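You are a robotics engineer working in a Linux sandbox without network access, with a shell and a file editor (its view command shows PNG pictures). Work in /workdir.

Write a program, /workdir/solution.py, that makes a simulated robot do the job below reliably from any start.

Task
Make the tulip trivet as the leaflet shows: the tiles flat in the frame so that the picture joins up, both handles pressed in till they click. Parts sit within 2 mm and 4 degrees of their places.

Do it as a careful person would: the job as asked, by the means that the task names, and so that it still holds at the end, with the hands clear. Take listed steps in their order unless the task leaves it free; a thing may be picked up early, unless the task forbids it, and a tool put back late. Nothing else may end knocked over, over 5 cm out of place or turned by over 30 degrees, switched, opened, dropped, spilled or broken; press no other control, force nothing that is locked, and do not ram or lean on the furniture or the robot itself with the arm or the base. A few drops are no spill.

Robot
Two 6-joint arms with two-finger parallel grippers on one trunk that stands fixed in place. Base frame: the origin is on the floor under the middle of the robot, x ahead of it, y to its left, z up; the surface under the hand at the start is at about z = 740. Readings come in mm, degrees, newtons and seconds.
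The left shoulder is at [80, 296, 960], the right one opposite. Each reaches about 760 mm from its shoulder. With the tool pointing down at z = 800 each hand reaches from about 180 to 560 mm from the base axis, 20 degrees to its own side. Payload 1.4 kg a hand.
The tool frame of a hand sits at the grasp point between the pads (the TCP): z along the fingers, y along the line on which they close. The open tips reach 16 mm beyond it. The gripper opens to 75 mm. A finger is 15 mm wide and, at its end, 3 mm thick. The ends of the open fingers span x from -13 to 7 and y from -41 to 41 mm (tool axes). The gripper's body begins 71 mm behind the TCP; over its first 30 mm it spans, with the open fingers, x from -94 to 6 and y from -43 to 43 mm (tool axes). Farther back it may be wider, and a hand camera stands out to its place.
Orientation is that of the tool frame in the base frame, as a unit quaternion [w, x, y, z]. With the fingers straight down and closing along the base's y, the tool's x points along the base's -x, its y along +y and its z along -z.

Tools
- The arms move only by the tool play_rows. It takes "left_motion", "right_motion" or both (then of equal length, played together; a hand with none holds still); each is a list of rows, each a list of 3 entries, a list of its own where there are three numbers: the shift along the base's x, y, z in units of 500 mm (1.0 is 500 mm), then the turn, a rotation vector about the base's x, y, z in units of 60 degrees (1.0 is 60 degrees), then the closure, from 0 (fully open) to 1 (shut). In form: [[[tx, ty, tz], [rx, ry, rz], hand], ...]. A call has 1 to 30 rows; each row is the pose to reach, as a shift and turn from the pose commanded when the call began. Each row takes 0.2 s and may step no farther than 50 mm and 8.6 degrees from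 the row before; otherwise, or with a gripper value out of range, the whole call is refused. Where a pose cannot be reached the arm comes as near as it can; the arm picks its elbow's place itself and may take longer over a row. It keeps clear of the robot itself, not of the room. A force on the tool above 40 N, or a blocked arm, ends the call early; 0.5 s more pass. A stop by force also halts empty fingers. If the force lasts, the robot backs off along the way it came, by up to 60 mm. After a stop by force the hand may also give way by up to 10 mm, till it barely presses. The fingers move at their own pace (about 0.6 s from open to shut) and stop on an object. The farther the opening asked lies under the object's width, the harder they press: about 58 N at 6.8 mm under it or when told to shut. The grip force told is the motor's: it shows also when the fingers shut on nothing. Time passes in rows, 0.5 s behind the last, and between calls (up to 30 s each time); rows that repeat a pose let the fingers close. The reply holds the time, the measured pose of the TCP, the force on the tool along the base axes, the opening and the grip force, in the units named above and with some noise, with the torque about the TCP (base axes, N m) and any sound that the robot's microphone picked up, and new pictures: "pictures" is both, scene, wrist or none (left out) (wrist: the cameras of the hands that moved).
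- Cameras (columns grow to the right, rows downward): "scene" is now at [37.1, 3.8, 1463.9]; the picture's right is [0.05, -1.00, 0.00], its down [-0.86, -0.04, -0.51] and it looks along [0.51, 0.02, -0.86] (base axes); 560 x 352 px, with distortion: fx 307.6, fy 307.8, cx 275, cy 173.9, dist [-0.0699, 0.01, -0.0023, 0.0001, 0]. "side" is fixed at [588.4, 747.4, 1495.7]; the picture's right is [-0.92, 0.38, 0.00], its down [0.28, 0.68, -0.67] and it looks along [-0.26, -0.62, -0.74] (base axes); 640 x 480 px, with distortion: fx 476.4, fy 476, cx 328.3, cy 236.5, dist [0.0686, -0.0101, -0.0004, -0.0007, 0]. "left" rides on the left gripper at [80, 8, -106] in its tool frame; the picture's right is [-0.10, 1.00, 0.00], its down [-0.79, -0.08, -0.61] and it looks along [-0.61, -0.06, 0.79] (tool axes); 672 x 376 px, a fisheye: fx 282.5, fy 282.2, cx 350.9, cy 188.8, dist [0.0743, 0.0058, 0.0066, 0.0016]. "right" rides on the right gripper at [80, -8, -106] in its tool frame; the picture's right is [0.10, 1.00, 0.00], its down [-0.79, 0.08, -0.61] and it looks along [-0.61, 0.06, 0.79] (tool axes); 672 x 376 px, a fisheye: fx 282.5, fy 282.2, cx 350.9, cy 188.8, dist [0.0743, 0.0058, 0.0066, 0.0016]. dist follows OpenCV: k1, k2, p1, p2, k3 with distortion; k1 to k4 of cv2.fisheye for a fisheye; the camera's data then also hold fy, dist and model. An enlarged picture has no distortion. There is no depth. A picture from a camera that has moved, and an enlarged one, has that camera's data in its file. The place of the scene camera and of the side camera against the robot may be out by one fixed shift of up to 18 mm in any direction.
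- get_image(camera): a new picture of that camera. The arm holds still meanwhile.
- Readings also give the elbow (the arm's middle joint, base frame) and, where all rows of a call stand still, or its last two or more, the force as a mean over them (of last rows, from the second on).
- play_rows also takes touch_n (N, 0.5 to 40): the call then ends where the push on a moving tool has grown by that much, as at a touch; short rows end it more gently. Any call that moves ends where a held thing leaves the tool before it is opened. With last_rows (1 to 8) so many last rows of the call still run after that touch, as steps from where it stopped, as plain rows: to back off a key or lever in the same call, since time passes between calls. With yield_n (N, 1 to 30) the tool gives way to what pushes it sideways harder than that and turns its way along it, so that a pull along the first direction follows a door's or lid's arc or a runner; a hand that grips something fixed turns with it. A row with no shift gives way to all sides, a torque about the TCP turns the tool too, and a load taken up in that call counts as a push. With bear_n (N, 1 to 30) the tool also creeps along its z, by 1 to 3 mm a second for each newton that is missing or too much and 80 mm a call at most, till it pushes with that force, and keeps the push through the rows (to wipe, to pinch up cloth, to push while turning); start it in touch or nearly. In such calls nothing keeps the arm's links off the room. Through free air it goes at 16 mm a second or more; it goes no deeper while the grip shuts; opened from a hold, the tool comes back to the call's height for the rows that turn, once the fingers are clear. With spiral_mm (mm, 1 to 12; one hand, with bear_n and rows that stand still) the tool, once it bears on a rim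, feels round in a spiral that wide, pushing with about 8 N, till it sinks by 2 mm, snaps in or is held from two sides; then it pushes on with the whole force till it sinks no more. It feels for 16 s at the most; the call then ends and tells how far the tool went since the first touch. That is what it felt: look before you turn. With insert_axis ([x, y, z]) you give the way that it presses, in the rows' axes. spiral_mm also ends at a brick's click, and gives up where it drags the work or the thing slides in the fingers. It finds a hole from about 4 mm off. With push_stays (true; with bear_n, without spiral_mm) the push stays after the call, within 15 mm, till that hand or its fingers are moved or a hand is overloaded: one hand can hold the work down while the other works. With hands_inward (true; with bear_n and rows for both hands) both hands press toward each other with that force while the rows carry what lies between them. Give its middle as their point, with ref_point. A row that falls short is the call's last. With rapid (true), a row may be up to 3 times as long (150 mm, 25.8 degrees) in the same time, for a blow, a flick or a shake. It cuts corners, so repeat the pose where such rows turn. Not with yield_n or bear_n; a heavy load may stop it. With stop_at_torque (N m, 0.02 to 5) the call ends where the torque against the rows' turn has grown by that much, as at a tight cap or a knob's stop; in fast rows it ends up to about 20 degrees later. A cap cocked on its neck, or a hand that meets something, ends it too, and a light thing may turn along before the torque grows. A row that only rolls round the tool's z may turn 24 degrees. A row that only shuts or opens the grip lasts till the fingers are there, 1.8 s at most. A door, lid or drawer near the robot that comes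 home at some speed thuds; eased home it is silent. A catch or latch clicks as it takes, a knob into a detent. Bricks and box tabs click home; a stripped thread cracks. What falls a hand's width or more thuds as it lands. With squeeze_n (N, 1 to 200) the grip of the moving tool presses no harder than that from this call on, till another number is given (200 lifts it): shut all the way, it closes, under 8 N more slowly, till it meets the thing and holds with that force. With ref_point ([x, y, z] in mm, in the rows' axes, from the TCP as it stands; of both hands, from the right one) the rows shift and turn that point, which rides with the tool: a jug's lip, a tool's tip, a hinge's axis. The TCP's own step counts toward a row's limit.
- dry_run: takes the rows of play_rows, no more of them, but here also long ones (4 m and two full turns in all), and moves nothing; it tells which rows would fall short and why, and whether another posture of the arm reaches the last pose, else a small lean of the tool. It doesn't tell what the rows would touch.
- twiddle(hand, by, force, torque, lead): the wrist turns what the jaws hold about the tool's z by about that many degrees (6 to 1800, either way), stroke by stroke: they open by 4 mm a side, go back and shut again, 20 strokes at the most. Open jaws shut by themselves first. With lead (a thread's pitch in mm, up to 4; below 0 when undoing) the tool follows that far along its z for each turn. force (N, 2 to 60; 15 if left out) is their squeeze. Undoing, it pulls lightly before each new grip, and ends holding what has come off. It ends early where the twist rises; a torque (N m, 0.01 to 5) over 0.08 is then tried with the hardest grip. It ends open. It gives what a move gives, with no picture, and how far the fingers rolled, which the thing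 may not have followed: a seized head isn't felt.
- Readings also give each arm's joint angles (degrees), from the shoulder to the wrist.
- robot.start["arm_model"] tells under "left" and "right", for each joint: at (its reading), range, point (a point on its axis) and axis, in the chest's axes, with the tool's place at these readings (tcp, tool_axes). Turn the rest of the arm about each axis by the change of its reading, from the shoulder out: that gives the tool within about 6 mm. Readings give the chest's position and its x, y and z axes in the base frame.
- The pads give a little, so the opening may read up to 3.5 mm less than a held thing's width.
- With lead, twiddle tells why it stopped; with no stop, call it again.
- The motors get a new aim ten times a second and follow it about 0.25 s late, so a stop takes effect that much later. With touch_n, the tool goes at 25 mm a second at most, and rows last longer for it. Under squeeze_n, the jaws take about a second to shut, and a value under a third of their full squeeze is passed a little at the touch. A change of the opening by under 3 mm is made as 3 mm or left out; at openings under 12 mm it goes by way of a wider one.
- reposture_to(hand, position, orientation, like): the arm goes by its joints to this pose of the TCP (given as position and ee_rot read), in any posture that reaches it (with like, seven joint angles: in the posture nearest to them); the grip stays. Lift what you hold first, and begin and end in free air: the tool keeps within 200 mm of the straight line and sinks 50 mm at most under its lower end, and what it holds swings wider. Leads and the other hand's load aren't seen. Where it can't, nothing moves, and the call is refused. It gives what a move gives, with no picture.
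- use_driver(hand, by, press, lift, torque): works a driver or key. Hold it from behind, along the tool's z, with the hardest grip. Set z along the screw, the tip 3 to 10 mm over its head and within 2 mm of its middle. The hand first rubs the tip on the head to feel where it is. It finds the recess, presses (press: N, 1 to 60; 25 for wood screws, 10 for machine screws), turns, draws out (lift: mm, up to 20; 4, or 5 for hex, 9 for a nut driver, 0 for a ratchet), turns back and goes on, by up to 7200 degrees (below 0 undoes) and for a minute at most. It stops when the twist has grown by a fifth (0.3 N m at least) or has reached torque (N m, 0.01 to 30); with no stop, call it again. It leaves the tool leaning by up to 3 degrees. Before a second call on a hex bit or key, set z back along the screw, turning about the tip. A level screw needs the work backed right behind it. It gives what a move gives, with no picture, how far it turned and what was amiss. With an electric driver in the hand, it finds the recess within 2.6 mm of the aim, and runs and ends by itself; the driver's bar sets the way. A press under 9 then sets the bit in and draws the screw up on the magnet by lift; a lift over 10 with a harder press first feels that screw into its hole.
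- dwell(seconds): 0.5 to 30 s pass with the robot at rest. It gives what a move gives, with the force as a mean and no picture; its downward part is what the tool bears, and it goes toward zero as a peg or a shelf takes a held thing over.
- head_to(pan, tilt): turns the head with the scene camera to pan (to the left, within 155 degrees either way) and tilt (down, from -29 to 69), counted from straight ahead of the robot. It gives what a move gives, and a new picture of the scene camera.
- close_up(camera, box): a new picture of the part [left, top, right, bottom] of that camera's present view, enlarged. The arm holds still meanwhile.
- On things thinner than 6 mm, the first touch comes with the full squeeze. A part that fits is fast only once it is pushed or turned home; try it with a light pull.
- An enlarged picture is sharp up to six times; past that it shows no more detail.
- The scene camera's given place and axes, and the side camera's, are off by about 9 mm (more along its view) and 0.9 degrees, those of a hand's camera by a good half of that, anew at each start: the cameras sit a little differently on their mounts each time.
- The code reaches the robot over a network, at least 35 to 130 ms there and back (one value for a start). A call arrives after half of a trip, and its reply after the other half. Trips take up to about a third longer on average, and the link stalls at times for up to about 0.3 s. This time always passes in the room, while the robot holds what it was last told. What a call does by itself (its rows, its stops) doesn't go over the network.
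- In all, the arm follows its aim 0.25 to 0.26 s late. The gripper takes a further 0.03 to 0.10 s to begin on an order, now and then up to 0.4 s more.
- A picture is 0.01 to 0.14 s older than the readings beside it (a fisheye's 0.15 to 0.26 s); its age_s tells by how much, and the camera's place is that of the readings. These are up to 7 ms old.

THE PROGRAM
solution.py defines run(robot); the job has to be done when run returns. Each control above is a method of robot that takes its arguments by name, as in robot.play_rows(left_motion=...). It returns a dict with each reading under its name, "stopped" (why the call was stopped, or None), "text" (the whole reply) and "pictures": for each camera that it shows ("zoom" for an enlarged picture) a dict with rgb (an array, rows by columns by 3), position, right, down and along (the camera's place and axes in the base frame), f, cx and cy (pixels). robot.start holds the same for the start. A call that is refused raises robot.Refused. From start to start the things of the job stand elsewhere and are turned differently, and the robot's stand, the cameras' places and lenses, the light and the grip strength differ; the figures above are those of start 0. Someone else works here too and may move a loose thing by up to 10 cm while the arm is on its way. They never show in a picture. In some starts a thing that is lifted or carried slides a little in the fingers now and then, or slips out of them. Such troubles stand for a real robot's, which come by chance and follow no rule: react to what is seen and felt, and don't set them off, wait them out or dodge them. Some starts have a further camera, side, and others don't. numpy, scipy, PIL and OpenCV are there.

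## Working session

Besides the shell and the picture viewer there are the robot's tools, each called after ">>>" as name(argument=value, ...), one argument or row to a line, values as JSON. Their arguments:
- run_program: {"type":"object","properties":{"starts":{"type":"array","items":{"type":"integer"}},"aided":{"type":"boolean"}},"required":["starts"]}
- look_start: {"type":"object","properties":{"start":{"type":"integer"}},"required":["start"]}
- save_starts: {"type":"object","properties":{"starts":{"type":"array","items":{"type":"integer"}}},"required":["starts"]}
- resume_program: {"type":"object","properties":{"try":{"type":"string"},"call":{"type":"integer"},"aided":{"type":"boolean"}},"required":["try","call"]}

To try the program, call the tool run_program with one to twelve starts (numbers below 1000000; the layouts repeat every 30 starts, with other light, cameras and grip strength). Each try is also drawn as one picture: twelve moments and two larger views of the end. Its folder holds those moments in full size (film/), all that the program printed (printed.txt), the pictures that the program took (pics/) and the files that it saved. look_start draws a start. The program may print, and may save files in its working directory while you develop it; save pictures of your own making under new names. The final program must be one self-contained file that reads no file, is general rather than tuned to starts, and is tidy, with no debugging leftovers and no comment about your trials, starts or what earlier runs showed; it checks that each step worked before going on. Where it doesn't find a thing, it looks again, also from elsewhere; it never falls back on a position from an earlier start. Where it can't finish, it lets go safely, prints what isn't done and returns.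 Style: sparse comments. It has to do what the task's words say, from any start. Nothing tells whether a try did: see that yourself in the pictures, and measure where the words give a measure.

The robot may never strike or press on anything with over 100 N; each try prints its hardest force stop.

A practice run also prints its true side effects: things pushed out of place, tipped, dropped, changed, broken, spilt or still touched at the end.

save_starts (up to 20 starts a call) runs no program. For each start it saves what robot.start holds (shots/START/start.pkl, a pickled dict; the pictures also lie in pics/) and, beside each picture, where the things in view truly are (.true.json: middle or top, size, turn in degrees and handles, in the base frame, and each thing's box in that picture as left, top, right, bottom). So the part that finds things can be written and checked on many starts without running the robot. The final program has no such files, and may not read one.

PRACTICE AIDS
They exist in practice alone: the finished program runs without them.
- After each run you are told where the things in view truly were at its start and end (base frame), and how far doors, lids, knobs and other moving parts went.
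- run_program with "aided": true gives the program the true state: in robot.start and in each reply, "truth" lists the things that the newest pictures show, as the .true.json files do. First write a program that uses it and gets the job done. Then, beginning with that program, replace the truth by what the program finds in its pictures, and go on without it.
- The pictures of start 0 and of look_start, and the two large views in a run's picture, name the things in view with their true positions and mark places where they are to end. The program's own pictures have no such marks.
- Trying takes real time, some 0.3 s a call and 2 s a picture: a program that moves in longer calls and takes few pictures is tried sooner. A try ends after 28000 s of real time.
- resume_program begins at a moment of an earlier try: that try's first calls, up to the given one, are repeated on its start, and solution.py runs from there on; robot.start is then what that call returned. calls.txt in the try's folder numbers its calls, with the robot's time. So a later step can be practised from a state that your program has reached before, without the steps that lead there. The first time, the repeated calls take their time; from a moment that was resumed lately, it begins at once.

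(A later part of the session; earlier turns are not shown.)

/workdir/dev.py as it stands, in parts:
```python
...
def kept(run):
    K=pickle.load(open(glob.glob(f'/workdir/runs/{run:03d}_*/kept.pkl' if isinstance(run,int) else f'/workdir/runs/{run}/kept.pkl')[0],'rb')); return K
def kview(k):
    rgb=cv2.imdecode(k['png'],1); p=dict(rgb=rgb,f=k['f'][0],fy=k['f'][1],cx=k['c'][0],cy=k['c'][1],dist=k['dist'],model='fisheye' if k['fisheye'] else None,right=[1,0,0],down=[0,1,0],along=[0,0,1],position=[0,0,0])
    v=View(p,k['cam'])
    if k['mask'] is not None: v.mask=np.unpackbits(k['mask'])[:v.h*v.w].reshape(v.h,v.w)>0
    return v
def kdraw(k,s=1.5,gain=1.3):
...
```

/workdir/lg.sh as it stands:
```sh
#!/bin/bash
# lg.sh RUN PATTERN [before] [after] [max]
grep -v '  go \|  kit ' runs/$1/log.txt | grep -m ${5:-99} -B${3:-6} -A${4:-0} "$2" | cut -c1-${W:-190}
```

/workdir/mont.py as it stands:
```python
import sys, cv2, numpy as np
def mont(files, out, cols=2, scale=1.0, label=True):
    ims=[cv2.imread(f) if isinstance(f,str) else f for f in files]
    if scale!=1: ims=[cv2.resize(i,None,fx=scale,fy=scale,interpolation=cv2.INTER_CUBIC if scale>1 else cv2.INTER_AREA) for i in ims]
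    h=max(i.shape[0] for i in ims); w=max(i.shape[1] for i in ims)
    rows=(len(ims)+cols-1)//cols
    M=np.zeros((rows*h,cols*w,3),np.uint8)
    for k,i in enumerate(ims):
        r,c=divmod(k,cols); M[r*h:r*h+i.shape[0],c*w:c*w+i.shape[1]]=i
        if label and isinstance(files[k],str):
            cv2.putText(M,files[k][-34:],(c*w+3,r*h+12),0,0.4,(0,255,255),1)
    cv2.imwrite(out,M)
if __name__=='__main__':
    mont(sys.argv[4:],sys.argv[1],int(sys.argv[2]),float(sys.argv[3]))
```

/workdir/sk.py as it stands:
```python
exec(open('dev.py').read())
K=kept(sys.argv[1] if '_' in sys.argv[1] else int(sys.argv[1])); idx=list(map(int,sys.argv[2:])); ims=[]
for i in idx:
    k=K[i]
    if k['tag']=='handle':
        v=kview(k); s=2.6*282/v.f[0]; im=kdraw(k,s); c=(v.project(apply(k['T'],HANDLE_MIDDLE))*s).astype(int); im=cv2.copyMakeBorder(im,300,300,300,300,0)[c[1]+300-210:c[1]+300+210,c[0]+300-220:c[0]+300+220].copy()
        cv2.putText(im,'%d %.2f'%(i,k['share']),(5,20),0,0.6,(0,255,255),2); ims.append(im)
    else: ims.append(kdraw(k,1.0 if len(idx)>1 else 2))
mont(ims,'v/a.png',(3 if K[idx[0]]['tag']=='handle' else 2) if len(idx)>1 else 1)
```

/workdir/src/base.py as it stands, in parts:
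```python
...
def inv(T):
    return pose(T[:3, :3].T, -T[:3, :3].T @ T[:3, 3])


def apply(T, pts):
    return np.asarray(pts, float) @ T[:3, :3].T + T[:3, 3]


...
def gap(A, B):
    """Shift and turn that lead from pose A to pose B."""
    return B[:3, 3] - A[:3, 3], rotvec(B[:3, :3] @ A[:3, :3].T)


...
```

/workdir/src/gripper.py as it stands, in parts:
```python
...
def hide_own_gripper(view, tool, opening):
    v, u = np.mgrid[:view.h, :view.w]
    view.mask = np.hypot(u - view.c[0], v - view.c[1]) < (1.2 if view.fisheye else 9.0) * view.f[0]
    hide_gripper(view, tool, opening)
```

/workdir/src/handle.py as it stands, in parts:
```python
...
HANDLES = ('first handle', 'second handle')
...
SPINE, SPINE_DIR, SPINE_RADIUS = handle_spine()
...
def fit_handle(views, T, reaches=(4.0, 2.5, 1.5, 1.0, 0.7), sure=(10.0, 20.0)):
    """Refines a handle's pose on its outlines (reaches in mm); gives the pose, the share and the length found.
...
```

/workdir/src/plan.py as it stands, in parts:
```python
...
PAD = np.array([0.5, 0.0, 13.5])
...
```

```bash
cd /workdir && grep -h '  inserted' runs/02[34]_*/log.txt | cut -c1-120 | awk '{print}' | head -50; ./lg.sh 024_start7 'fingers missed' 14 1 1
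```

```text
224 118   inserted 0.00 [-0.14 -1.80 1.53] [4.6 0.33 0.73]
290 151   inserted 0.00 [-0.44 -0.57 1.43] [0.55 -0.55 -1.19]
271 139   inserted 0.00 [0.28 -0.17 1.16] [0.23 0.22 -0.53]
332 170   inserted 0.00 [-0.58 -0.24 1.32] [0.46 -0.46 0.54]
250 133   inserted 0.00 [-0.21 -2.18 1.63] [4.8 0.05 -0.31]
312 166   inserted 0.00 [-0.43 -0.65 1.09] [-0.12 -0.19 -0.35]
255 138   inserted 0.00 [0.04 -0.20 1.10] [0.56 0.10 0.58]
319 171   inserted 0.00 [-0.09 0.03 1.16] [-0.08 0.02 -0.25]
227 129   inserted 0.00 [-1.15 0.01 1.47] [-2.07 -1.80 -1.38]
287 160   inserted 0.00 [0.81 0.65 1.36] [-3.0 0.93 -1.60]
413 225   inserted 0.00 [-0.12 0.16 0.94] [-0.84 0.13 -0.96]
494 260   inserted 0.00 [0.07 0.51 1.50] [1.04 -0.42 1.53]
305 179   inserted 0.00 [0.11 0.36 1.27] [-0.32 -0.02 -0.44]
370 212   inserted 0.00 [-0.89 0.28 1.53] [-0.72 -1.00 -0.34]
492 235   inserted 0.00 [0.27 -0.92 1.53] [0.43 0.61 -1.05]
587 278   inserted 0.00 [-0.44 -0.02 1.16] [0.01 0.04 -0.19]
317 189   inserted 0.00 [-0.76 -2.37 1.53] [5.2 -0.41 0.16]
375 220   inserted 0.00 [-0.11 0.09 1.27] [-0.57 -0.23 0.10]
270 159   inserted 0.00 [0.18 0.10 1.34] [-0.52 -0.07 -0.59]
340 196   inserted 0.00 [0.36 -2.55 1.54] [5.4 0.75 0.84]
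391 186   spot 1 first handle 0.95 False [0.71 0.35 1.08] [-0.82 -3.3 -0.34]
391 186 plan first handle left 4.63 24.00 lean 20.00 [-32.2 -1.24 -15.4] False
394 188   spot 1 first handle 0.98 False [0.34 -0.37 -0.10] [0.27 0.51 -0.05]
394 188   at grip [-0.22 0.59 -1.39] [-0.14 -0.46 0.23]
395 188   gripped 6.40 54.00
398 190   spot 1 first handle 0.97 False [0.62 -1.30 2.90] [7.8 -1.19 1.37]
402 192   spot 1 first handle 0.80 False [5.7 -6.7 -0.44] [1.47 2.31 3.0]
406 194   spot 1 first handle 0.88 True [-5.5 0.17 3.2] [0.41 -0.80 0.66]
406 194   at meeting [-7.7 -1.81 -31.5] [0.38 0.57 -0.49] 30.44
409 196   spot 1 first handle 0.89 True [-0.22 0.01 0.13] [0.01 0.01 -0.00]
409 196   at meeting [-1.82 1.39 -21.7] [0.39 -0.26 0.19] 19.30
412 198   spot 1 first handle 0.92 True [0.28 0.29 0.22] [0.42 0.18 -0.01]
412 198   at meeting [0.16 0.32 -0.07] [-0.14 -0.44 -0.00] 12.58
413 198   gripped 0.00 41.60
413 198 setback: the fingers missed the first handle
420 200   spot 1 first handle 0.98 False [4.8 5.2 0.50] [-2.16 -0.70 -2.54]
```

```bash
cd /workdir && python3 sk.py 024_start7 186 188 191 193 195 197 2>&1 | tail -3; cat src/kit.py src/view.py
```

```text
# ---------------------------------------------------------------- the kit: board and frame
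# All planning is in the kit's axes: origin on the board under the frame's middle, x away from the robot, z up.

BOARD, TABLE, BOARD_HEIGHT = (100.0, 370.0), -13.0, 753.0
FRAME, FRAME_TOP, POCKET_FLOOR, PITCH = (69.0, 127.0), 14.0, 9.0, 58.0
POCKET_HALF, WALL_TOP = 27.6, (27.8, 12.8)
HOLE_X, HOLE_Y = 32.0, 111.0
HOLDER, HOLDERS_AT, HOLDER_TOP = (45.0, 11.0), ((-50.0, 300.0), (-50.0, -305.0)), 12.0


def box_outline(half, eye, z, step, corner, facing, centre=(0, 0)):
    """Points, tangents and outward directions along those sides of a rectangle that face the eye, or away."""
    pts, dirs, outs = [np.zeros((0, 3))], [np.zeros((0, 3))], [np.zeros((0, 3))]
    for axis, sign in ((0, 1), (0, -1), (1, 1), (1, -1)):
        out, along = sign * np.eye(3)[axis], np.eye(3)[1 - axis]
        n = int(2 * (half[1 - axis] - corner) / step) + 1
        t = np.linspace(-1, 1, n) * (half[1 - axis] - corner)
        p = np.append(centre, z) + out * half[axis] + t[:, None] * along
        sight = eye - p[0]
        if facing == (sight @ out > 0.06 * sight[2]):
            if sight @ out < 0:
                p += 0.5 * (unit(out * sight[2] - UP * (sight @ out)) - out - UP)
            pts.append(p)
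            dirs.append(np.tile(along, (n, 1)))
            outs.append(np.tile(out, (n, 1)))
    return np.concatenate(pts), np.concatenate(dirs), np.concatenate(outs)


def hole_outlines(eye):
    """The far rims of the four bores, where the countersink meets the dark."""
    pts, dirs, outs = [], [], []
    for x in (-HOLE_X, HOLE_X):
        for y in (-HOLE_Y, HOLE_Y):
            c = np.array([x, y, FRAME_TOP - 2.0])
            sight = c - eye
            steep = np.hypot(*sight[:2]) < -0.9 * sight[2]
            a = np.arctan2(sight[1], sight[0]) + np.radians(np.arange(-180, 180, 30) if steep else np.arange(-75, 76, 30))
            out = np.stack([np.cos(a), np.sin(a), 0 * a], 1)
            pts.append(c + 2.5 * out)
            dirs.append(np.cross(UP, out))
            outs.append(out)
    return np.concatenate(pts), np.concatenate(dirs), np.concatenate(outs)


def wall_outlines(eye, focal, offset, z, inward):
    """A line along each pocket wall that faces the eye."""
    pts, dirs, outs = [np.zeros((0, 3))], [np.zeros((0, 3))], [np.zeros((0, 3))]
    for row in (-0.5, 0.5):
        for column in (-1, 0, 1):
            for out in np.array([[1.0, 0, 0], [-1, 0, 0], [0, 1, 0], [0, -1, 0]]):
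                along = np.cross(UP, out)
                p = [row * PITCH, column * PITCH, z] + offset * out + np.arange(-21, 22, 6)[:, None] * along
                sight = p - eye
                p = p[4.0 * focal * (sight @ out) / (sight ** 2).sum(1) > 2.0]
                pts.append(p)
                dirs.append(np.tile(along, (len(p), 1)))
                outs.append(np.tile(-out if inward else out, (len(p), 1)))
    return np.concatenate(pts), np.concatenate(dirs), np.concatenate(outs)


def kit_terms(view, K, reach):
    eye = apply(inv(K), view.T[:3, 3])
    parts = [(box_outline(FRAME, eye, FRAME_TOP - 1.0, 3.0, 21.0, False), onto_board, 1.0, 2.0),
             (box_outline(BOARD, eye, -0.5, 8.0, 4.0, False), off_board, 0.5, 2.0)]
    if reach > 3:
        parts += [(wall_outlines(eye, view.f[0], POCKET_HALF, POCKET_FLOOR + 2.3, True), dark_line, 1.0, 2.0),
                  (box_outline(FRAME, eye, FRAME_TOP / 2, 3.0, 21.0, True), onto_board, 0.4 if reach > 6 else 0.02, 2.0),
                  (box_outline(BOARD, eye, TABLE / 2, 8.0, 4.0, True), off_board, 0.4 if reach > 6 else 0.02, 2.0)]
    else:
        parts += [(box_outline(FRAME, eye, 0.0, 3.0, 21.0, True), rising, 0.5, 2.0),
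                  (box_outline(np.subtract(FRAME, 0.45), eye, FRAME_TOP - 0.7, 3.0, 21.0, True), changing, 0.5, 2.0),
                  (box_outline(BOARD, eye, -0.5, 8.0, 4.0, True), falling, 0.3, 2.0),
                  (wall_outlines(eye, view.f[0], POCKET_HALF, POCKET_FLOOR, True), rising, 0.6, 2.0),
                  (wall_outlines(eye, view.f[0], *WALL_TOP, False), rising, 0.6, 2.0),
                  (hole_outlines(eye), rising, 1.0, 0.3)]
    terms, count = [], 0.0
    for (pts, dirs, outs), slope, worth, spread in parts:
        seen = view.sees(view.project(pts, K), 4)
        if spread < 1:
            seen &= np.linalg.norm(pts - eye, axis=1) < 0.8 * view.f[0]
        if seen.any():
            uv, nor, strength = find_edges(view, K, pts[seen], dirs[seen], outs[seen], reach, slope, spread)
            terms.append((view, pts[seen], uv, nor, worth * np.clip(strength / 0.06 - 0.3, 0, 1)))
            count += worth * seen.sum()
    return terms, count


def fit_kit(views, K, reaches, prior=None, pivot=(0, 0, 0)):
    """The kit's pose as the views show it, the share of its edges found, and the fit's stiffness."""
    for reach in reaches:
        found = [kit_terms(v, K, reach) for v in views]
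        terms = [t for f in found for t in f[0]]
        if not terms:
            return K, 0.0, np.zeros((6, 6))
        K, misfit, H = settle(K, terms, max(0.5, reach / 3), prior, pivot)
    weight = np.concatenate([t[4] for t in terms])
    return K, (weight * (np.abs(misfit) < 1.0)).sum() / sum(f[1] for f in found), H


def top_view(view, T, xs, ys):
    """The plane z = 0 of T as seen from above, rows along xs and columns along ys."""
    grid = np.stack([*np.meshgrid(xs, ys, indexing='ij'), np.zeros((len(xs), len(ys)))], -1)
    uv = view.project(grid, T)
    return view.sample(uv), view.sees(uv)


def search_kit(view):
    """The kit's rough pose in the base frame: a light board with a dark frame in its middle."""
    step = 4.0
    x, y = np.meshgrid(np.arange(-124, 125, step), np.arange(-392, 393, step), indexing='ij')
    board = (np.abs(x) < BOARD[0]) & (np.abs(y) < BOARD[1])
    frame = (np.abs(x) < FRAME[0]) & (np.abs(y) < FRAME[1])
    pattern = (board & ~frame).astype(np.float32)
    xs, ys = np.arange(-380, 381, step), np.arange(-760, 761, step)
    best = (0.0, None)
    for yaw in range(-30, 31, 3):
        T = pose(rz(yaw), [480, 0, BOARD_HEIGHT])
        match = cv2.matchTemplate(np.log(brightness(top_view(view, T, xs, ys)[0])), pattern, cv2.TM_CCOEFF_NORMED)
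        _, score, _, (j, i) = cv2.minMaxLoc(match)
        if score > best[0]:
            best = (score, T @ pose(None, [xs[i] - x[0, 0], ys[j] - y[0, 0], 0]))
    return best[1]


LEAFLET, SHEET_HALF, SHEET_UP = 'leaflet', 210.0, unit([1.0, 0.0, 1.9])


def find_leaflet(view):
    """The pose of the middle of the leaflet's foot: a pale sheet that leans back behind the board."""
    foot, side = np.linspace(-200, 200, 21)[:, None] * [0, 1, 0], np.arange(15, 120, 15)[:, None] * SHEET_UP
    inside, outside = (np.concatenate([foot + (SHEET_UP * d if d > 0 else [d, 0, 0]), side + [0, SHEET_HALF - d, 0],
                                       side - [0, SHEET_HALF - d, 0]]) for d in (5, -7))
    places = np.stack(np.meshgrid(np.arange(110, 260, 4), np.arange(-220, 221, 5), [TABLE]), -1).reshape(-1, 1, 3)
    best = (-np.inf, None)
    for yaw in range(-16, 17, 2):
        a, b = (np.log(view.sample(view.project(places + pts @ rz(-yaw)), 1.0).min(-1) + 10).mean(1) for pts in (inside, outside))
        best = max(best, ((a - b).max(), pose(rz(yaw), places[np.argmax(a - b), 0])), key=lambda fit: fit[0])
    return best[1]


# ---------------------------------------------------------------- pictures

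class View:
    """A picture with its lens; T is the camera's pose (x right, y down, z along)."""

    def __init__(self, pic, T=None):
        self.rgb = np.asarray(pic['rgb'], np.float32)
        self.h, self.w = self.rgb.shape[:2]
        self.f = np.array([pic['f'], pic.get('fy', pic['f'])])
        self.c = np.array([pic['cx'], pic['cy']])
        self.dist = pic.get('dist')
        self.fisheye = pic.get('model') == 'fisheye'
        u, _, vt = np.linalg.svd(np.array([pic['right'], pic['down'], pic['along']]).T)
        self.given = pose(u @ vt, pic['position'])
        self.T = self.given if T is None else T
        self.mask = None
        self._blurred = {}

    def pixels(self, P):
        """Pixels of points given in the camera's axes."""
        P = np.asarray(P, float)
        if self.fisheye:
            r = np.maximum(np.hypot(P[..., 0], P[..., 1]), 1e-9)
            t = np.minimum(np.arctan2(r, P[..., 2]), 1.6)
            k, s = self.dist, t * t
            xy = P[..., :2] * (t * (1 + s * (k[0] + s * (k[1] + s * (k[2] + s * k[3])))) / r)[..., None]
        else:
            xy = P[..., :2] / np.maximum(P[..., 2:], 1e-3)
            if self.dist is not None:
                k1, k2, p1, p2, k3 = self.dist
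                x, y = xy[..., 0], xy[..., 1]
                s = np.minimum(x * x + y * y, 3.0)
                g = 1 + s * (k1 + s * (k2 + s * k3))
                xy = np.stack([x * g + 2 * p1 * x * y + p2 * (s + 2 * x * x),
                               y * g + p1 * (s + 2 * y * y) + 2 * p2 * x * y], -1)
        return xy * self.f + self.c - 0.5

    def project(self, pts, T=None):
        M = inv(self.T) if T is None else inv(self.T) @ T
        return self.pixels(apply(M, pts))

    def rays(self, uv):
        """Directions, in outer axes, of the rays through pixels."""
        uv = np.asarray(uv, float)
        xy = (uv + 0.5 - self.c) / self.f
        for _ in range(12):
            if self.fisheye:
                t = np.maximum(np.linalg.norm(xy, axis=-1, keepdims=True), 1e-9)
                d = np.concatenate([xy / t * np.sin(t), np.cos(t)], -1)
            else:
                d = np.concatenate([xy, np.ones_like(xy[..., :1])], -1)
            xy = xy + 0.7 * (uv - self.pixels(d)) / self.f
        return unit(d) @ self.T[:3, :3].T

    def on_level(self, uv, z):
        d = self.rays(uv)
        return self.T[:3, 3] + d * ((z - self.T[2, 3]) / d[..., 2:])

    def sees(self, uv, margin=2):
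        ok = (uv[..., 0] > margin) & (uv[..., 0] < self.w - 1 - margin) & \
             (uv[..., 1] > margin) & (uv[..., 1] < self.h - 1 - margin)
        if self.mask is not None:
            ok &= self.mask[np.clip(uv[..., 1], 0, self.h - 1).astype(int), np.clip(uv[..., 0], 0, self.w - 1).astype(int)]
        return ok

    def sample(self, uv, blur=0.0):
        blur = round(blur, 1)
        if blur not in self._blurred:
            self._blurred[blur] = cv2.GaussianBlur(self.rgb, (0, 0), blur) if blur else self.rgb
        m = np.asarray(uv, np.float32)
        grid = m if m.ndim == 3 else m.reshape(1, -1, 2)
        out = cv2.remap(self._blurred[blur], grid, None, cv2.INTER_LINEAR, borderMode=cv2.BORDER_REPLICATE)
        return out.reshape(m.shape[:-1] + (3,))
```

View /workdir/v/a.png

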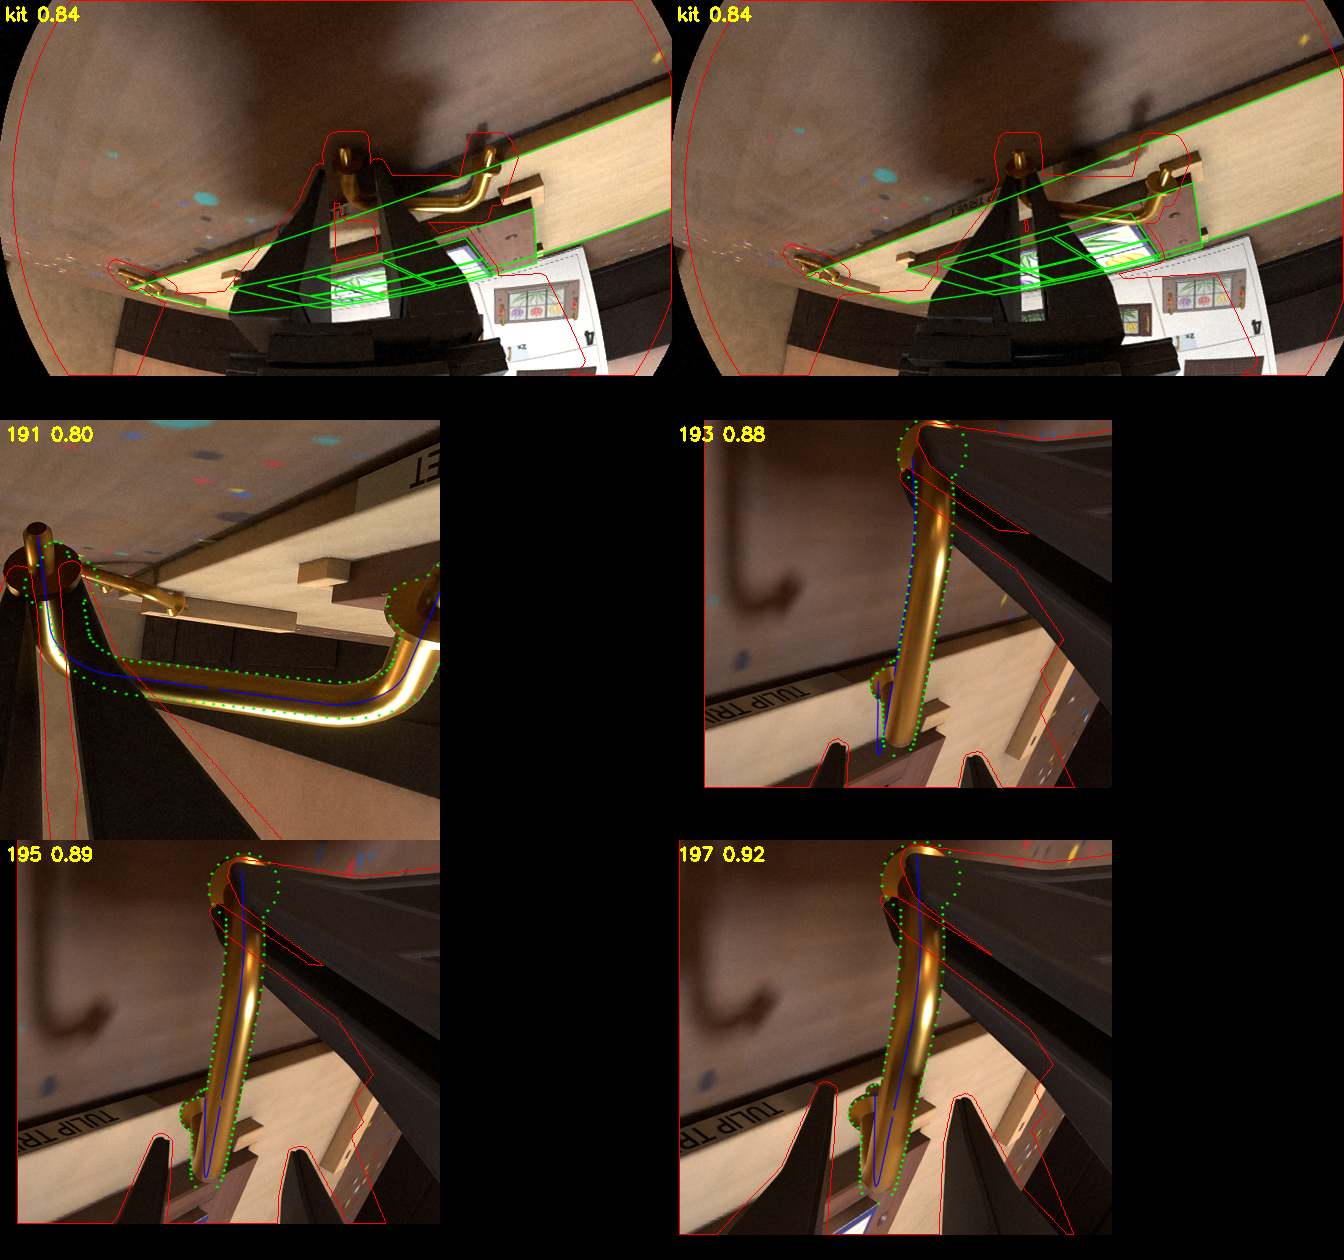

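```bash
cd /workdir && cat > /tmp/q.py <<'E'
exec(open('dev.py').read())
import os
for run in sorted(glob.glob('runs/02[34]_*')):
    K=kept(os.path.basename(run)); last=None; txt=[]
    for i,k in enumerate(K):
        if k['tag']=='kit': last=k
        if k['tag']=='handle' and last['arm']['load'] in HANDLES and K[i-1]['tag']=='kit' and K[i-2]['tag']!='kit':
            M=inv(last['arm']['pose'])@k['M']; pts=apply(M,SPINE); j=np.argmin(np.linalg.norm(pts-[0.5,0,9],axis=1))
            txt.append('%d:%s d%.1f'%(i,pts[j].round(1),np.degrees((M[:3,:3]@SPINE_DIR[j])[1])))
    print(run[5:],' '.join(txt))
E
python3 /tmp/q.py
```

```text
023_start0 104:[ 0.2  0.2 12.9] d0.0 123:[ 0.9  0.5 13.9] d-0.3 125:[-0.1  0.4 10.8] d-0.6 137:[ 1.2  0.6 11.4] d-0.2
023_start1 105:[ 0.2  0.5 10.9] d-0.2 107:[ 1.3 -0.8 12.3] d0.1 115:[ 1.  -1.6 12.1] d-2.6 117:[-0.3  0.2  9.7] d-2.2 125:[ 1.7 -0.8 11.1] d-0.5 144:[ 2.4 -3.5 14.7] d-8.6 146:[ 1.7 -2.6 12.6] d-7.7 156:[ 2.4  0.2 12.1] d0.7
023_start2 107:[-0.3 -0.3 10.3] d1.5 109:[1.1 0.7 9.2] d1.5 119:[ 1.8  0.8 11.3] d-0.1 138:[ 2.2 -3.1 14.5] d-6.0 140:[ 2.2 -1.2 13.9] d3.6 148:[ 1.3 -0.2 12.1] d-0.5
023_start3 
023_start4 114:[ 1.5  0.  11.8] d-0.9 116:[ 0.7 -1.  10.9] d-1.0 124:[ 1.3  0.2 11.9] d0.1 147:[ 1.  -3.6 14.7] d-2.5 149:[ 0.1 -1.1 12.8] d-2.6 157:[ 2.2 -0.9 12. ] d-0.5
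023_start5 101:[ 1.2  0.3 12.9] d0.0 103:[ 1.3 -1.3 11.3] d-0.6 115:[ 0.9 -0.2 11.4] d1.1 136:[ 1.8 -3.6 14.6] d3.9 138:[ 0.9 -1.3 12.1] d-6.0 146:[ 1.9  0.  11.4] d-0.3
024_start10 
024_start11 191:[ 1.3 -1.6 10.5] d-0.8 201:[ 2.4 -3.2 14.9] d-4.3 203:[ 1.5 -3.6 12.4] d-3.8 211:[ 1.1 -0.   8.8] d-2.4 234:[ 0.5 -4.3 14.7] d3.8 236:[ 0.9 -2.2 14.8] d-5.3 246:[ 0.5  0.2 11. ] d-0.2
024_start6 153:[ 1.3 -0.5 13.2] d0.6 155:[ 1.3  0.2 10.8] d0.4 165:[ 0.8 -0.5  9.9] d-0.1 184:[ 0.1 -0.9 11.5] d-0.0 186:[ 0.  -0.6  8.9] d0.3 198:[ 1.8  0.  11.8] d0.1
024_start7 189:[ 1.1 -0.3 12.6] d0.5 191:[ 3.7  3.3 14.5] d-3.3 199:[ 1.6  0.2 11.7] d-0.4 205:[ 1.1  4.6 14.1] d-2.2 207:[ 1.5  0.8 13.5] d6.9 221:[ 1.1  0.4 11.2] d0.0 240:[ 1.9 -3.8 12.1] d-11.7 250:[ 1.2 -0.7 13.5] d-9.4 252:[ 1.1  0.8 11.8] d-9.2 260:[ 2.8  0.  11.6] d-0.0
024_start8 161:[ 1.   0.1 12.7] d-0.8 163:[ 1.3 -1.3 12.2] d-0.6 175:[ 1.2  0.4 13.3] d0.6 196:[ 1.5  0.3 11.9] d0.5 198:[ 0.  -0.7 11.1] d0.5 206:[ 1.5 -0.8 11.3] d0.2
024_start9 133:[ 1.6  0.1 10.5] d1.3 135:[ 0.  -0.1  9.2] d0.9 145:[ 1.2  0.3 11.5] d0.9 166:[ 1.4  3.3 13.2] d4.7 168:[ 1.2  1.2 12.8] d4.8 178:[ 1.8  1.  11.4] d0.1
```

```bash
cd /workdir && cat > /tmp/q.py <<'E'
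exec(open('dev.py').read())
import os
for run in sorted(glob.glob('runs/02[34]_*')):
    K=kept(os.path.basename(run)); last=None; txt=[]
    for i,k in enumerate(K):
        if k['tag']=='kit': last=k
        if k['tag']=='handle' and last['arm']['load'] in HANDLES and K[i-1]['tag']=='kit' and K[i-2]['tag']!='kit':
            v=kview(k); 
            tool=k['cam']@inv(last['arm']['mount'])
            M=inv(tool)@k['M']; pts=apply(M,SPINE); j=np.argmin(np.linalg.norm(pts-[0.5,0,9],axis=1))
            txt.append('%d:%s@%d,%d d%.1f o%.1f'%(i,pts[j].round(1),SPINE[j][0],SPINE[j][2],np.degrees((M[:3,:3]@SPINE_DIR[j])[1]),last['arm']['opening']))
    print(run[5:],' '.join(txt))
E
python3 /tmp/q.py; python3 sk.py 023_start1 144 146 156 >/dev/null; cp v/a.png v/b.png;  python3 sk.py 024_start7 205 207 240 250 252 189
```

```text
023_start0 104:[ 0.6  0.  11. ]@1,0 d-0.2 o6.2 123:[ 0.6 -0.1 13.6]@32,-17 d-0.3 o6.4 125:[ 1.  -0.1 12.6]@32,-17 d-0.6 o6.4 137:[ 2.2 -0.2 11.2]@1,0 d0.0 o6.2
023_start1 105:[-0.2  0.2 10.3]@32,-17 d-0.1 o6.7 107:[ 1.7  0.  10.6]@32,-19 d-0.1 o6.7 115:[ 0.8 -0.1 11.2]@15,0 d-2.5 o7.0 117:[ 0.8 -0.1 10.7]@15,0 d-1.9 o7.0 125:[ 2.2  0.1 11.3]@-9,0 d-0.4 o6.1 144:[ 2.1 -2.8 14.2]@-26,-2 d-8.5 o4.5 146:[ 2.4 -2.7 14.2]@-26,-2 d-7.5 o4.2 156:[ 2.2  0.1 12.3]@3,0 d0.7 o6.1
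023_start2 107:[-0.2 -0.3  9.3]@-32,-17 d1.5 o7.2 109:[ 0.3 -0.5  8.7]@-32,-17 d1.7 o7.0 119:[ 1.9  0.4 11.1]@1,0 d0.0 o6.1 138:[ 2.7 -3.4 13.1]@-28,-3 d4.1 o6.3 140:[ 3.7 -2.9 13.5]@-29,-5 d13.7 o6.3 148:[ 1.3 -0.3 11.9]@5,0 d-0.6 o6.1
023_start3 
023_start4 114:[ 1.5 -0.1 10.8]@32,-19 d-0.9 o6.7 116:[ 1.4 -0.  10.7]@32,-19 d-1.0 o6.7 124:[ 1.7  0.2 11.9]@-5,0 d-0.0 o6.3 147:[ 1.  -3.5 13.2]@26,-2 d-2.6 o6.7 149:[ 0.7 -3.3 13.7]@26,-2 d-2.6 o6.7 157:[ 0.3  0.1 12.2]@1,0 d0.6 o6.3
023_start5 101:[ 0.9  0.2 11.3]@-32,-17 d-0.1 o6.9 103:[ 0.7  0.4 11.2]@-32,-17 d-0.6 o6.9 115:[ 1.  -0.4 11.2]@1,0 d1.1 o6.2 136:[ 2.8 -3.6 12.8]@26,-2 d-6.2 o6.2 138:[ 1.1 -3.7 12.8]@28,-3 d4.1 o6.2 146:[ 2.1  0.2 11.4]@-9,0 d-0.4 o6.4
024_start10 
024_start11 191:[-0.1 -0.   9.8]@-1,0 d-0.9 o6.3 201:[ 1.6 -3.3 13.4]@26,-2 d-4.2 o6.3 203:[ 1.2 -3.1 13.6]@26,-2 d-3.7 o6.3 211:[-0.3  1.2  8.4]@1,0 d2.5 o6.3 234:[ 2.  -3.4 14.8]@26,-2 d-6.4 o5.9 236:[ 1.1 -3.2 15.4]@26,-2 d-5.1 o5.9 246:[ 0.5  0.3 10.7]@1,0 d-0.1 o6.3
024_start6 153:[ 1.2 -0.1 11.4]@-32,-19 d0.5 o6.7 155:[ 1.1  0.  11.2]@-32,-19 d0.3 o6.7 165:[ 0.6 -0.2  9.7]@-1,0 d-0.1 o6.3 184:[ 0.  -0.1 11. ]@-32,-17 d-0.1 o6.7 186:[ 0.9 -0.5  9. ]@-32,-17 d0.1 o6.7 198:[ 1.4 -0.3 11.5]@1,0 d0.1 o6.3
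024_start7 189:[ 1.9  0.  11.1]@-32,-19 d0.5 o6.4 191:[ 4.4  2.8 14.9]@-32,-29 d-3.4 o6.4 199:[ 1.6  0.2 11.7]@-32,-19 d-0.4 o6.4 205:[ 2.6  3.4 12.8]@-26,-2 d7.7 o6.1 207:[ 0.6  3.2 13.6]@-28,-3 d-2.6 o6.0 221:[ 1.6  0.2 11.3]@3,0 d0.2 o6.2 240:[ 1.2 -3.6 12.6]@26,-2 d-1.9 o6.6 250:[ 1.1 -0.4 11.7]@17,0 d-9.4 o8.2 252:[ 1.  -0.3 11.9]@17,0 d-9.0 o8.0 260:[ 1.8  0.1 12.5]@-5,0 d-0.1 o6.2
024_start8 161:[ 1.1 -0.1 10.6]@32,-19 d-0.8 o7.0 163:[ 1.  -0.1 10.4]@32,-19 d-0.8 o6.7 175:[ 1.3  0.1 13. ]@1,0 d0.6 o6.2 196:[ 1.  -0.  10.9]@-32,-19 d0.6 o6.7 198:[ 1.   0.  10.7]@-32,-19 d0.7 o6.7 206:[ 1.6 -0.3 11.2]@-1,0 d0.2 o6.2
024_start9 133:[-0.4 -0.   9.9]@-32,-17 d1.4 o7.0 135:[1.4 0.1 9.8]@-32,-19 d1.0 o7.0 145:[ 0.6 -0.1 11.6]@1,0 d0.8 o6.4 166:[ 1.3  3.1 12.8]@-26,-2 d4.7 o6.4 168:[ 1.6  3.3 12.5]@-26,-2 d4.9 o6.4 178:[ 0.7  0.2 12. ]@1,0 d0.5 o6.1
```

View /workdir/v/a.png

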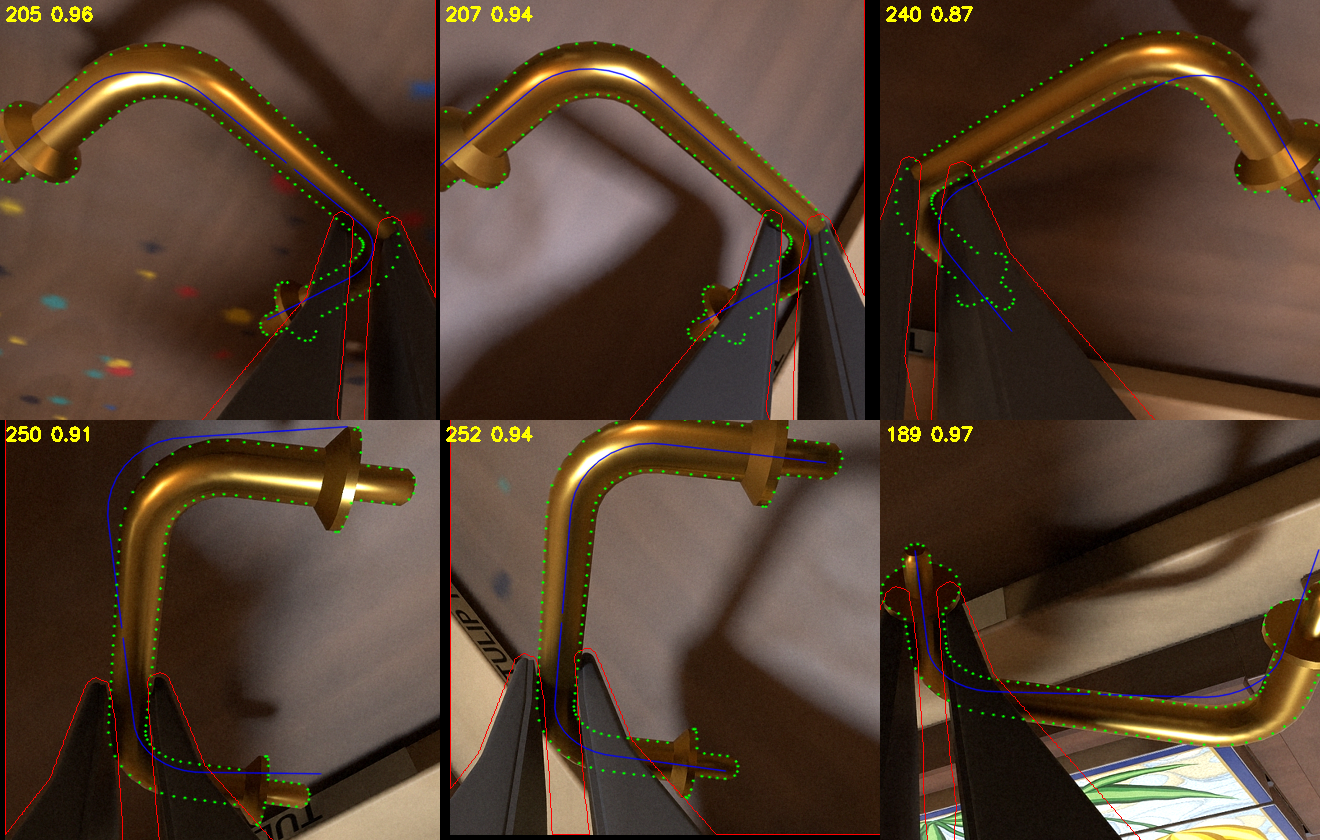

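```bash
cd /workdir && cat > /tmp/q.py <<'E'
exec(open('dev.py').read())
K=kept('024_start7'); k=K[191]; z=kview(k); w=kview(K[190]); w.T=z.T.copy(); tool=z.T@inv(K[190]['arm']['mount'])
w.mask=None; hide_own_gripper(w,tool,6.4)
T=k['T']; a=apply(inv(T)@tool,PAD); print('anchor',a)
def sh(t,M,s,l=0): print(t,'%.2f %.0f'%(s,l),apply(inv(tool)@M,a)-PAD,gap(T,M)[1])
M,s,l=fit_handle([w],T); sh('whole',M,s,l)
for r in ((4.0,),(4,2.5),(2.5,1.5,1,0.7)):
    sh(str(r),*fit_handle([w],T,r))
sh('zoom from T',*fit_handle([z],T))
sh('zoom from M',*fit_handle([z],M))
ims=[kdraw(dict(K[190],tag='handle',T=T,M=M,cam=z.T,mask=None),2.5)[100:800,600:1500]]
mont(ims,'v/a.png',1)
E
python3 /tmp/q.py
```

```text
anchor [-32.57  -2.06 -17.25]
whole 0.64 118 [ 1.04 -0.27 -1.88] [ 1.68  1.71 -4.09]
(4.0,) 0.51 98 [-0.11  0.15  0.14] [ 2.31  1.16 -1.06]
(4, 2.5) 0.37 68 [ 0.3  -0.2  -1.11] [ 2.3   1.74 -3.6 ]
(2.5, 1.5, 1, 0.7) 0.73 140 [-0.37 -0.16 -0.33] [-1.19 -0.3   0.12]
zoom from T 0.82 172 [-0.12  0.04 -0.05] [ 0.36 -0.    0.21]
zoom from M 0.82 170 [-0.11  0.04 -0.06] [0.34 0.   0.18]
```

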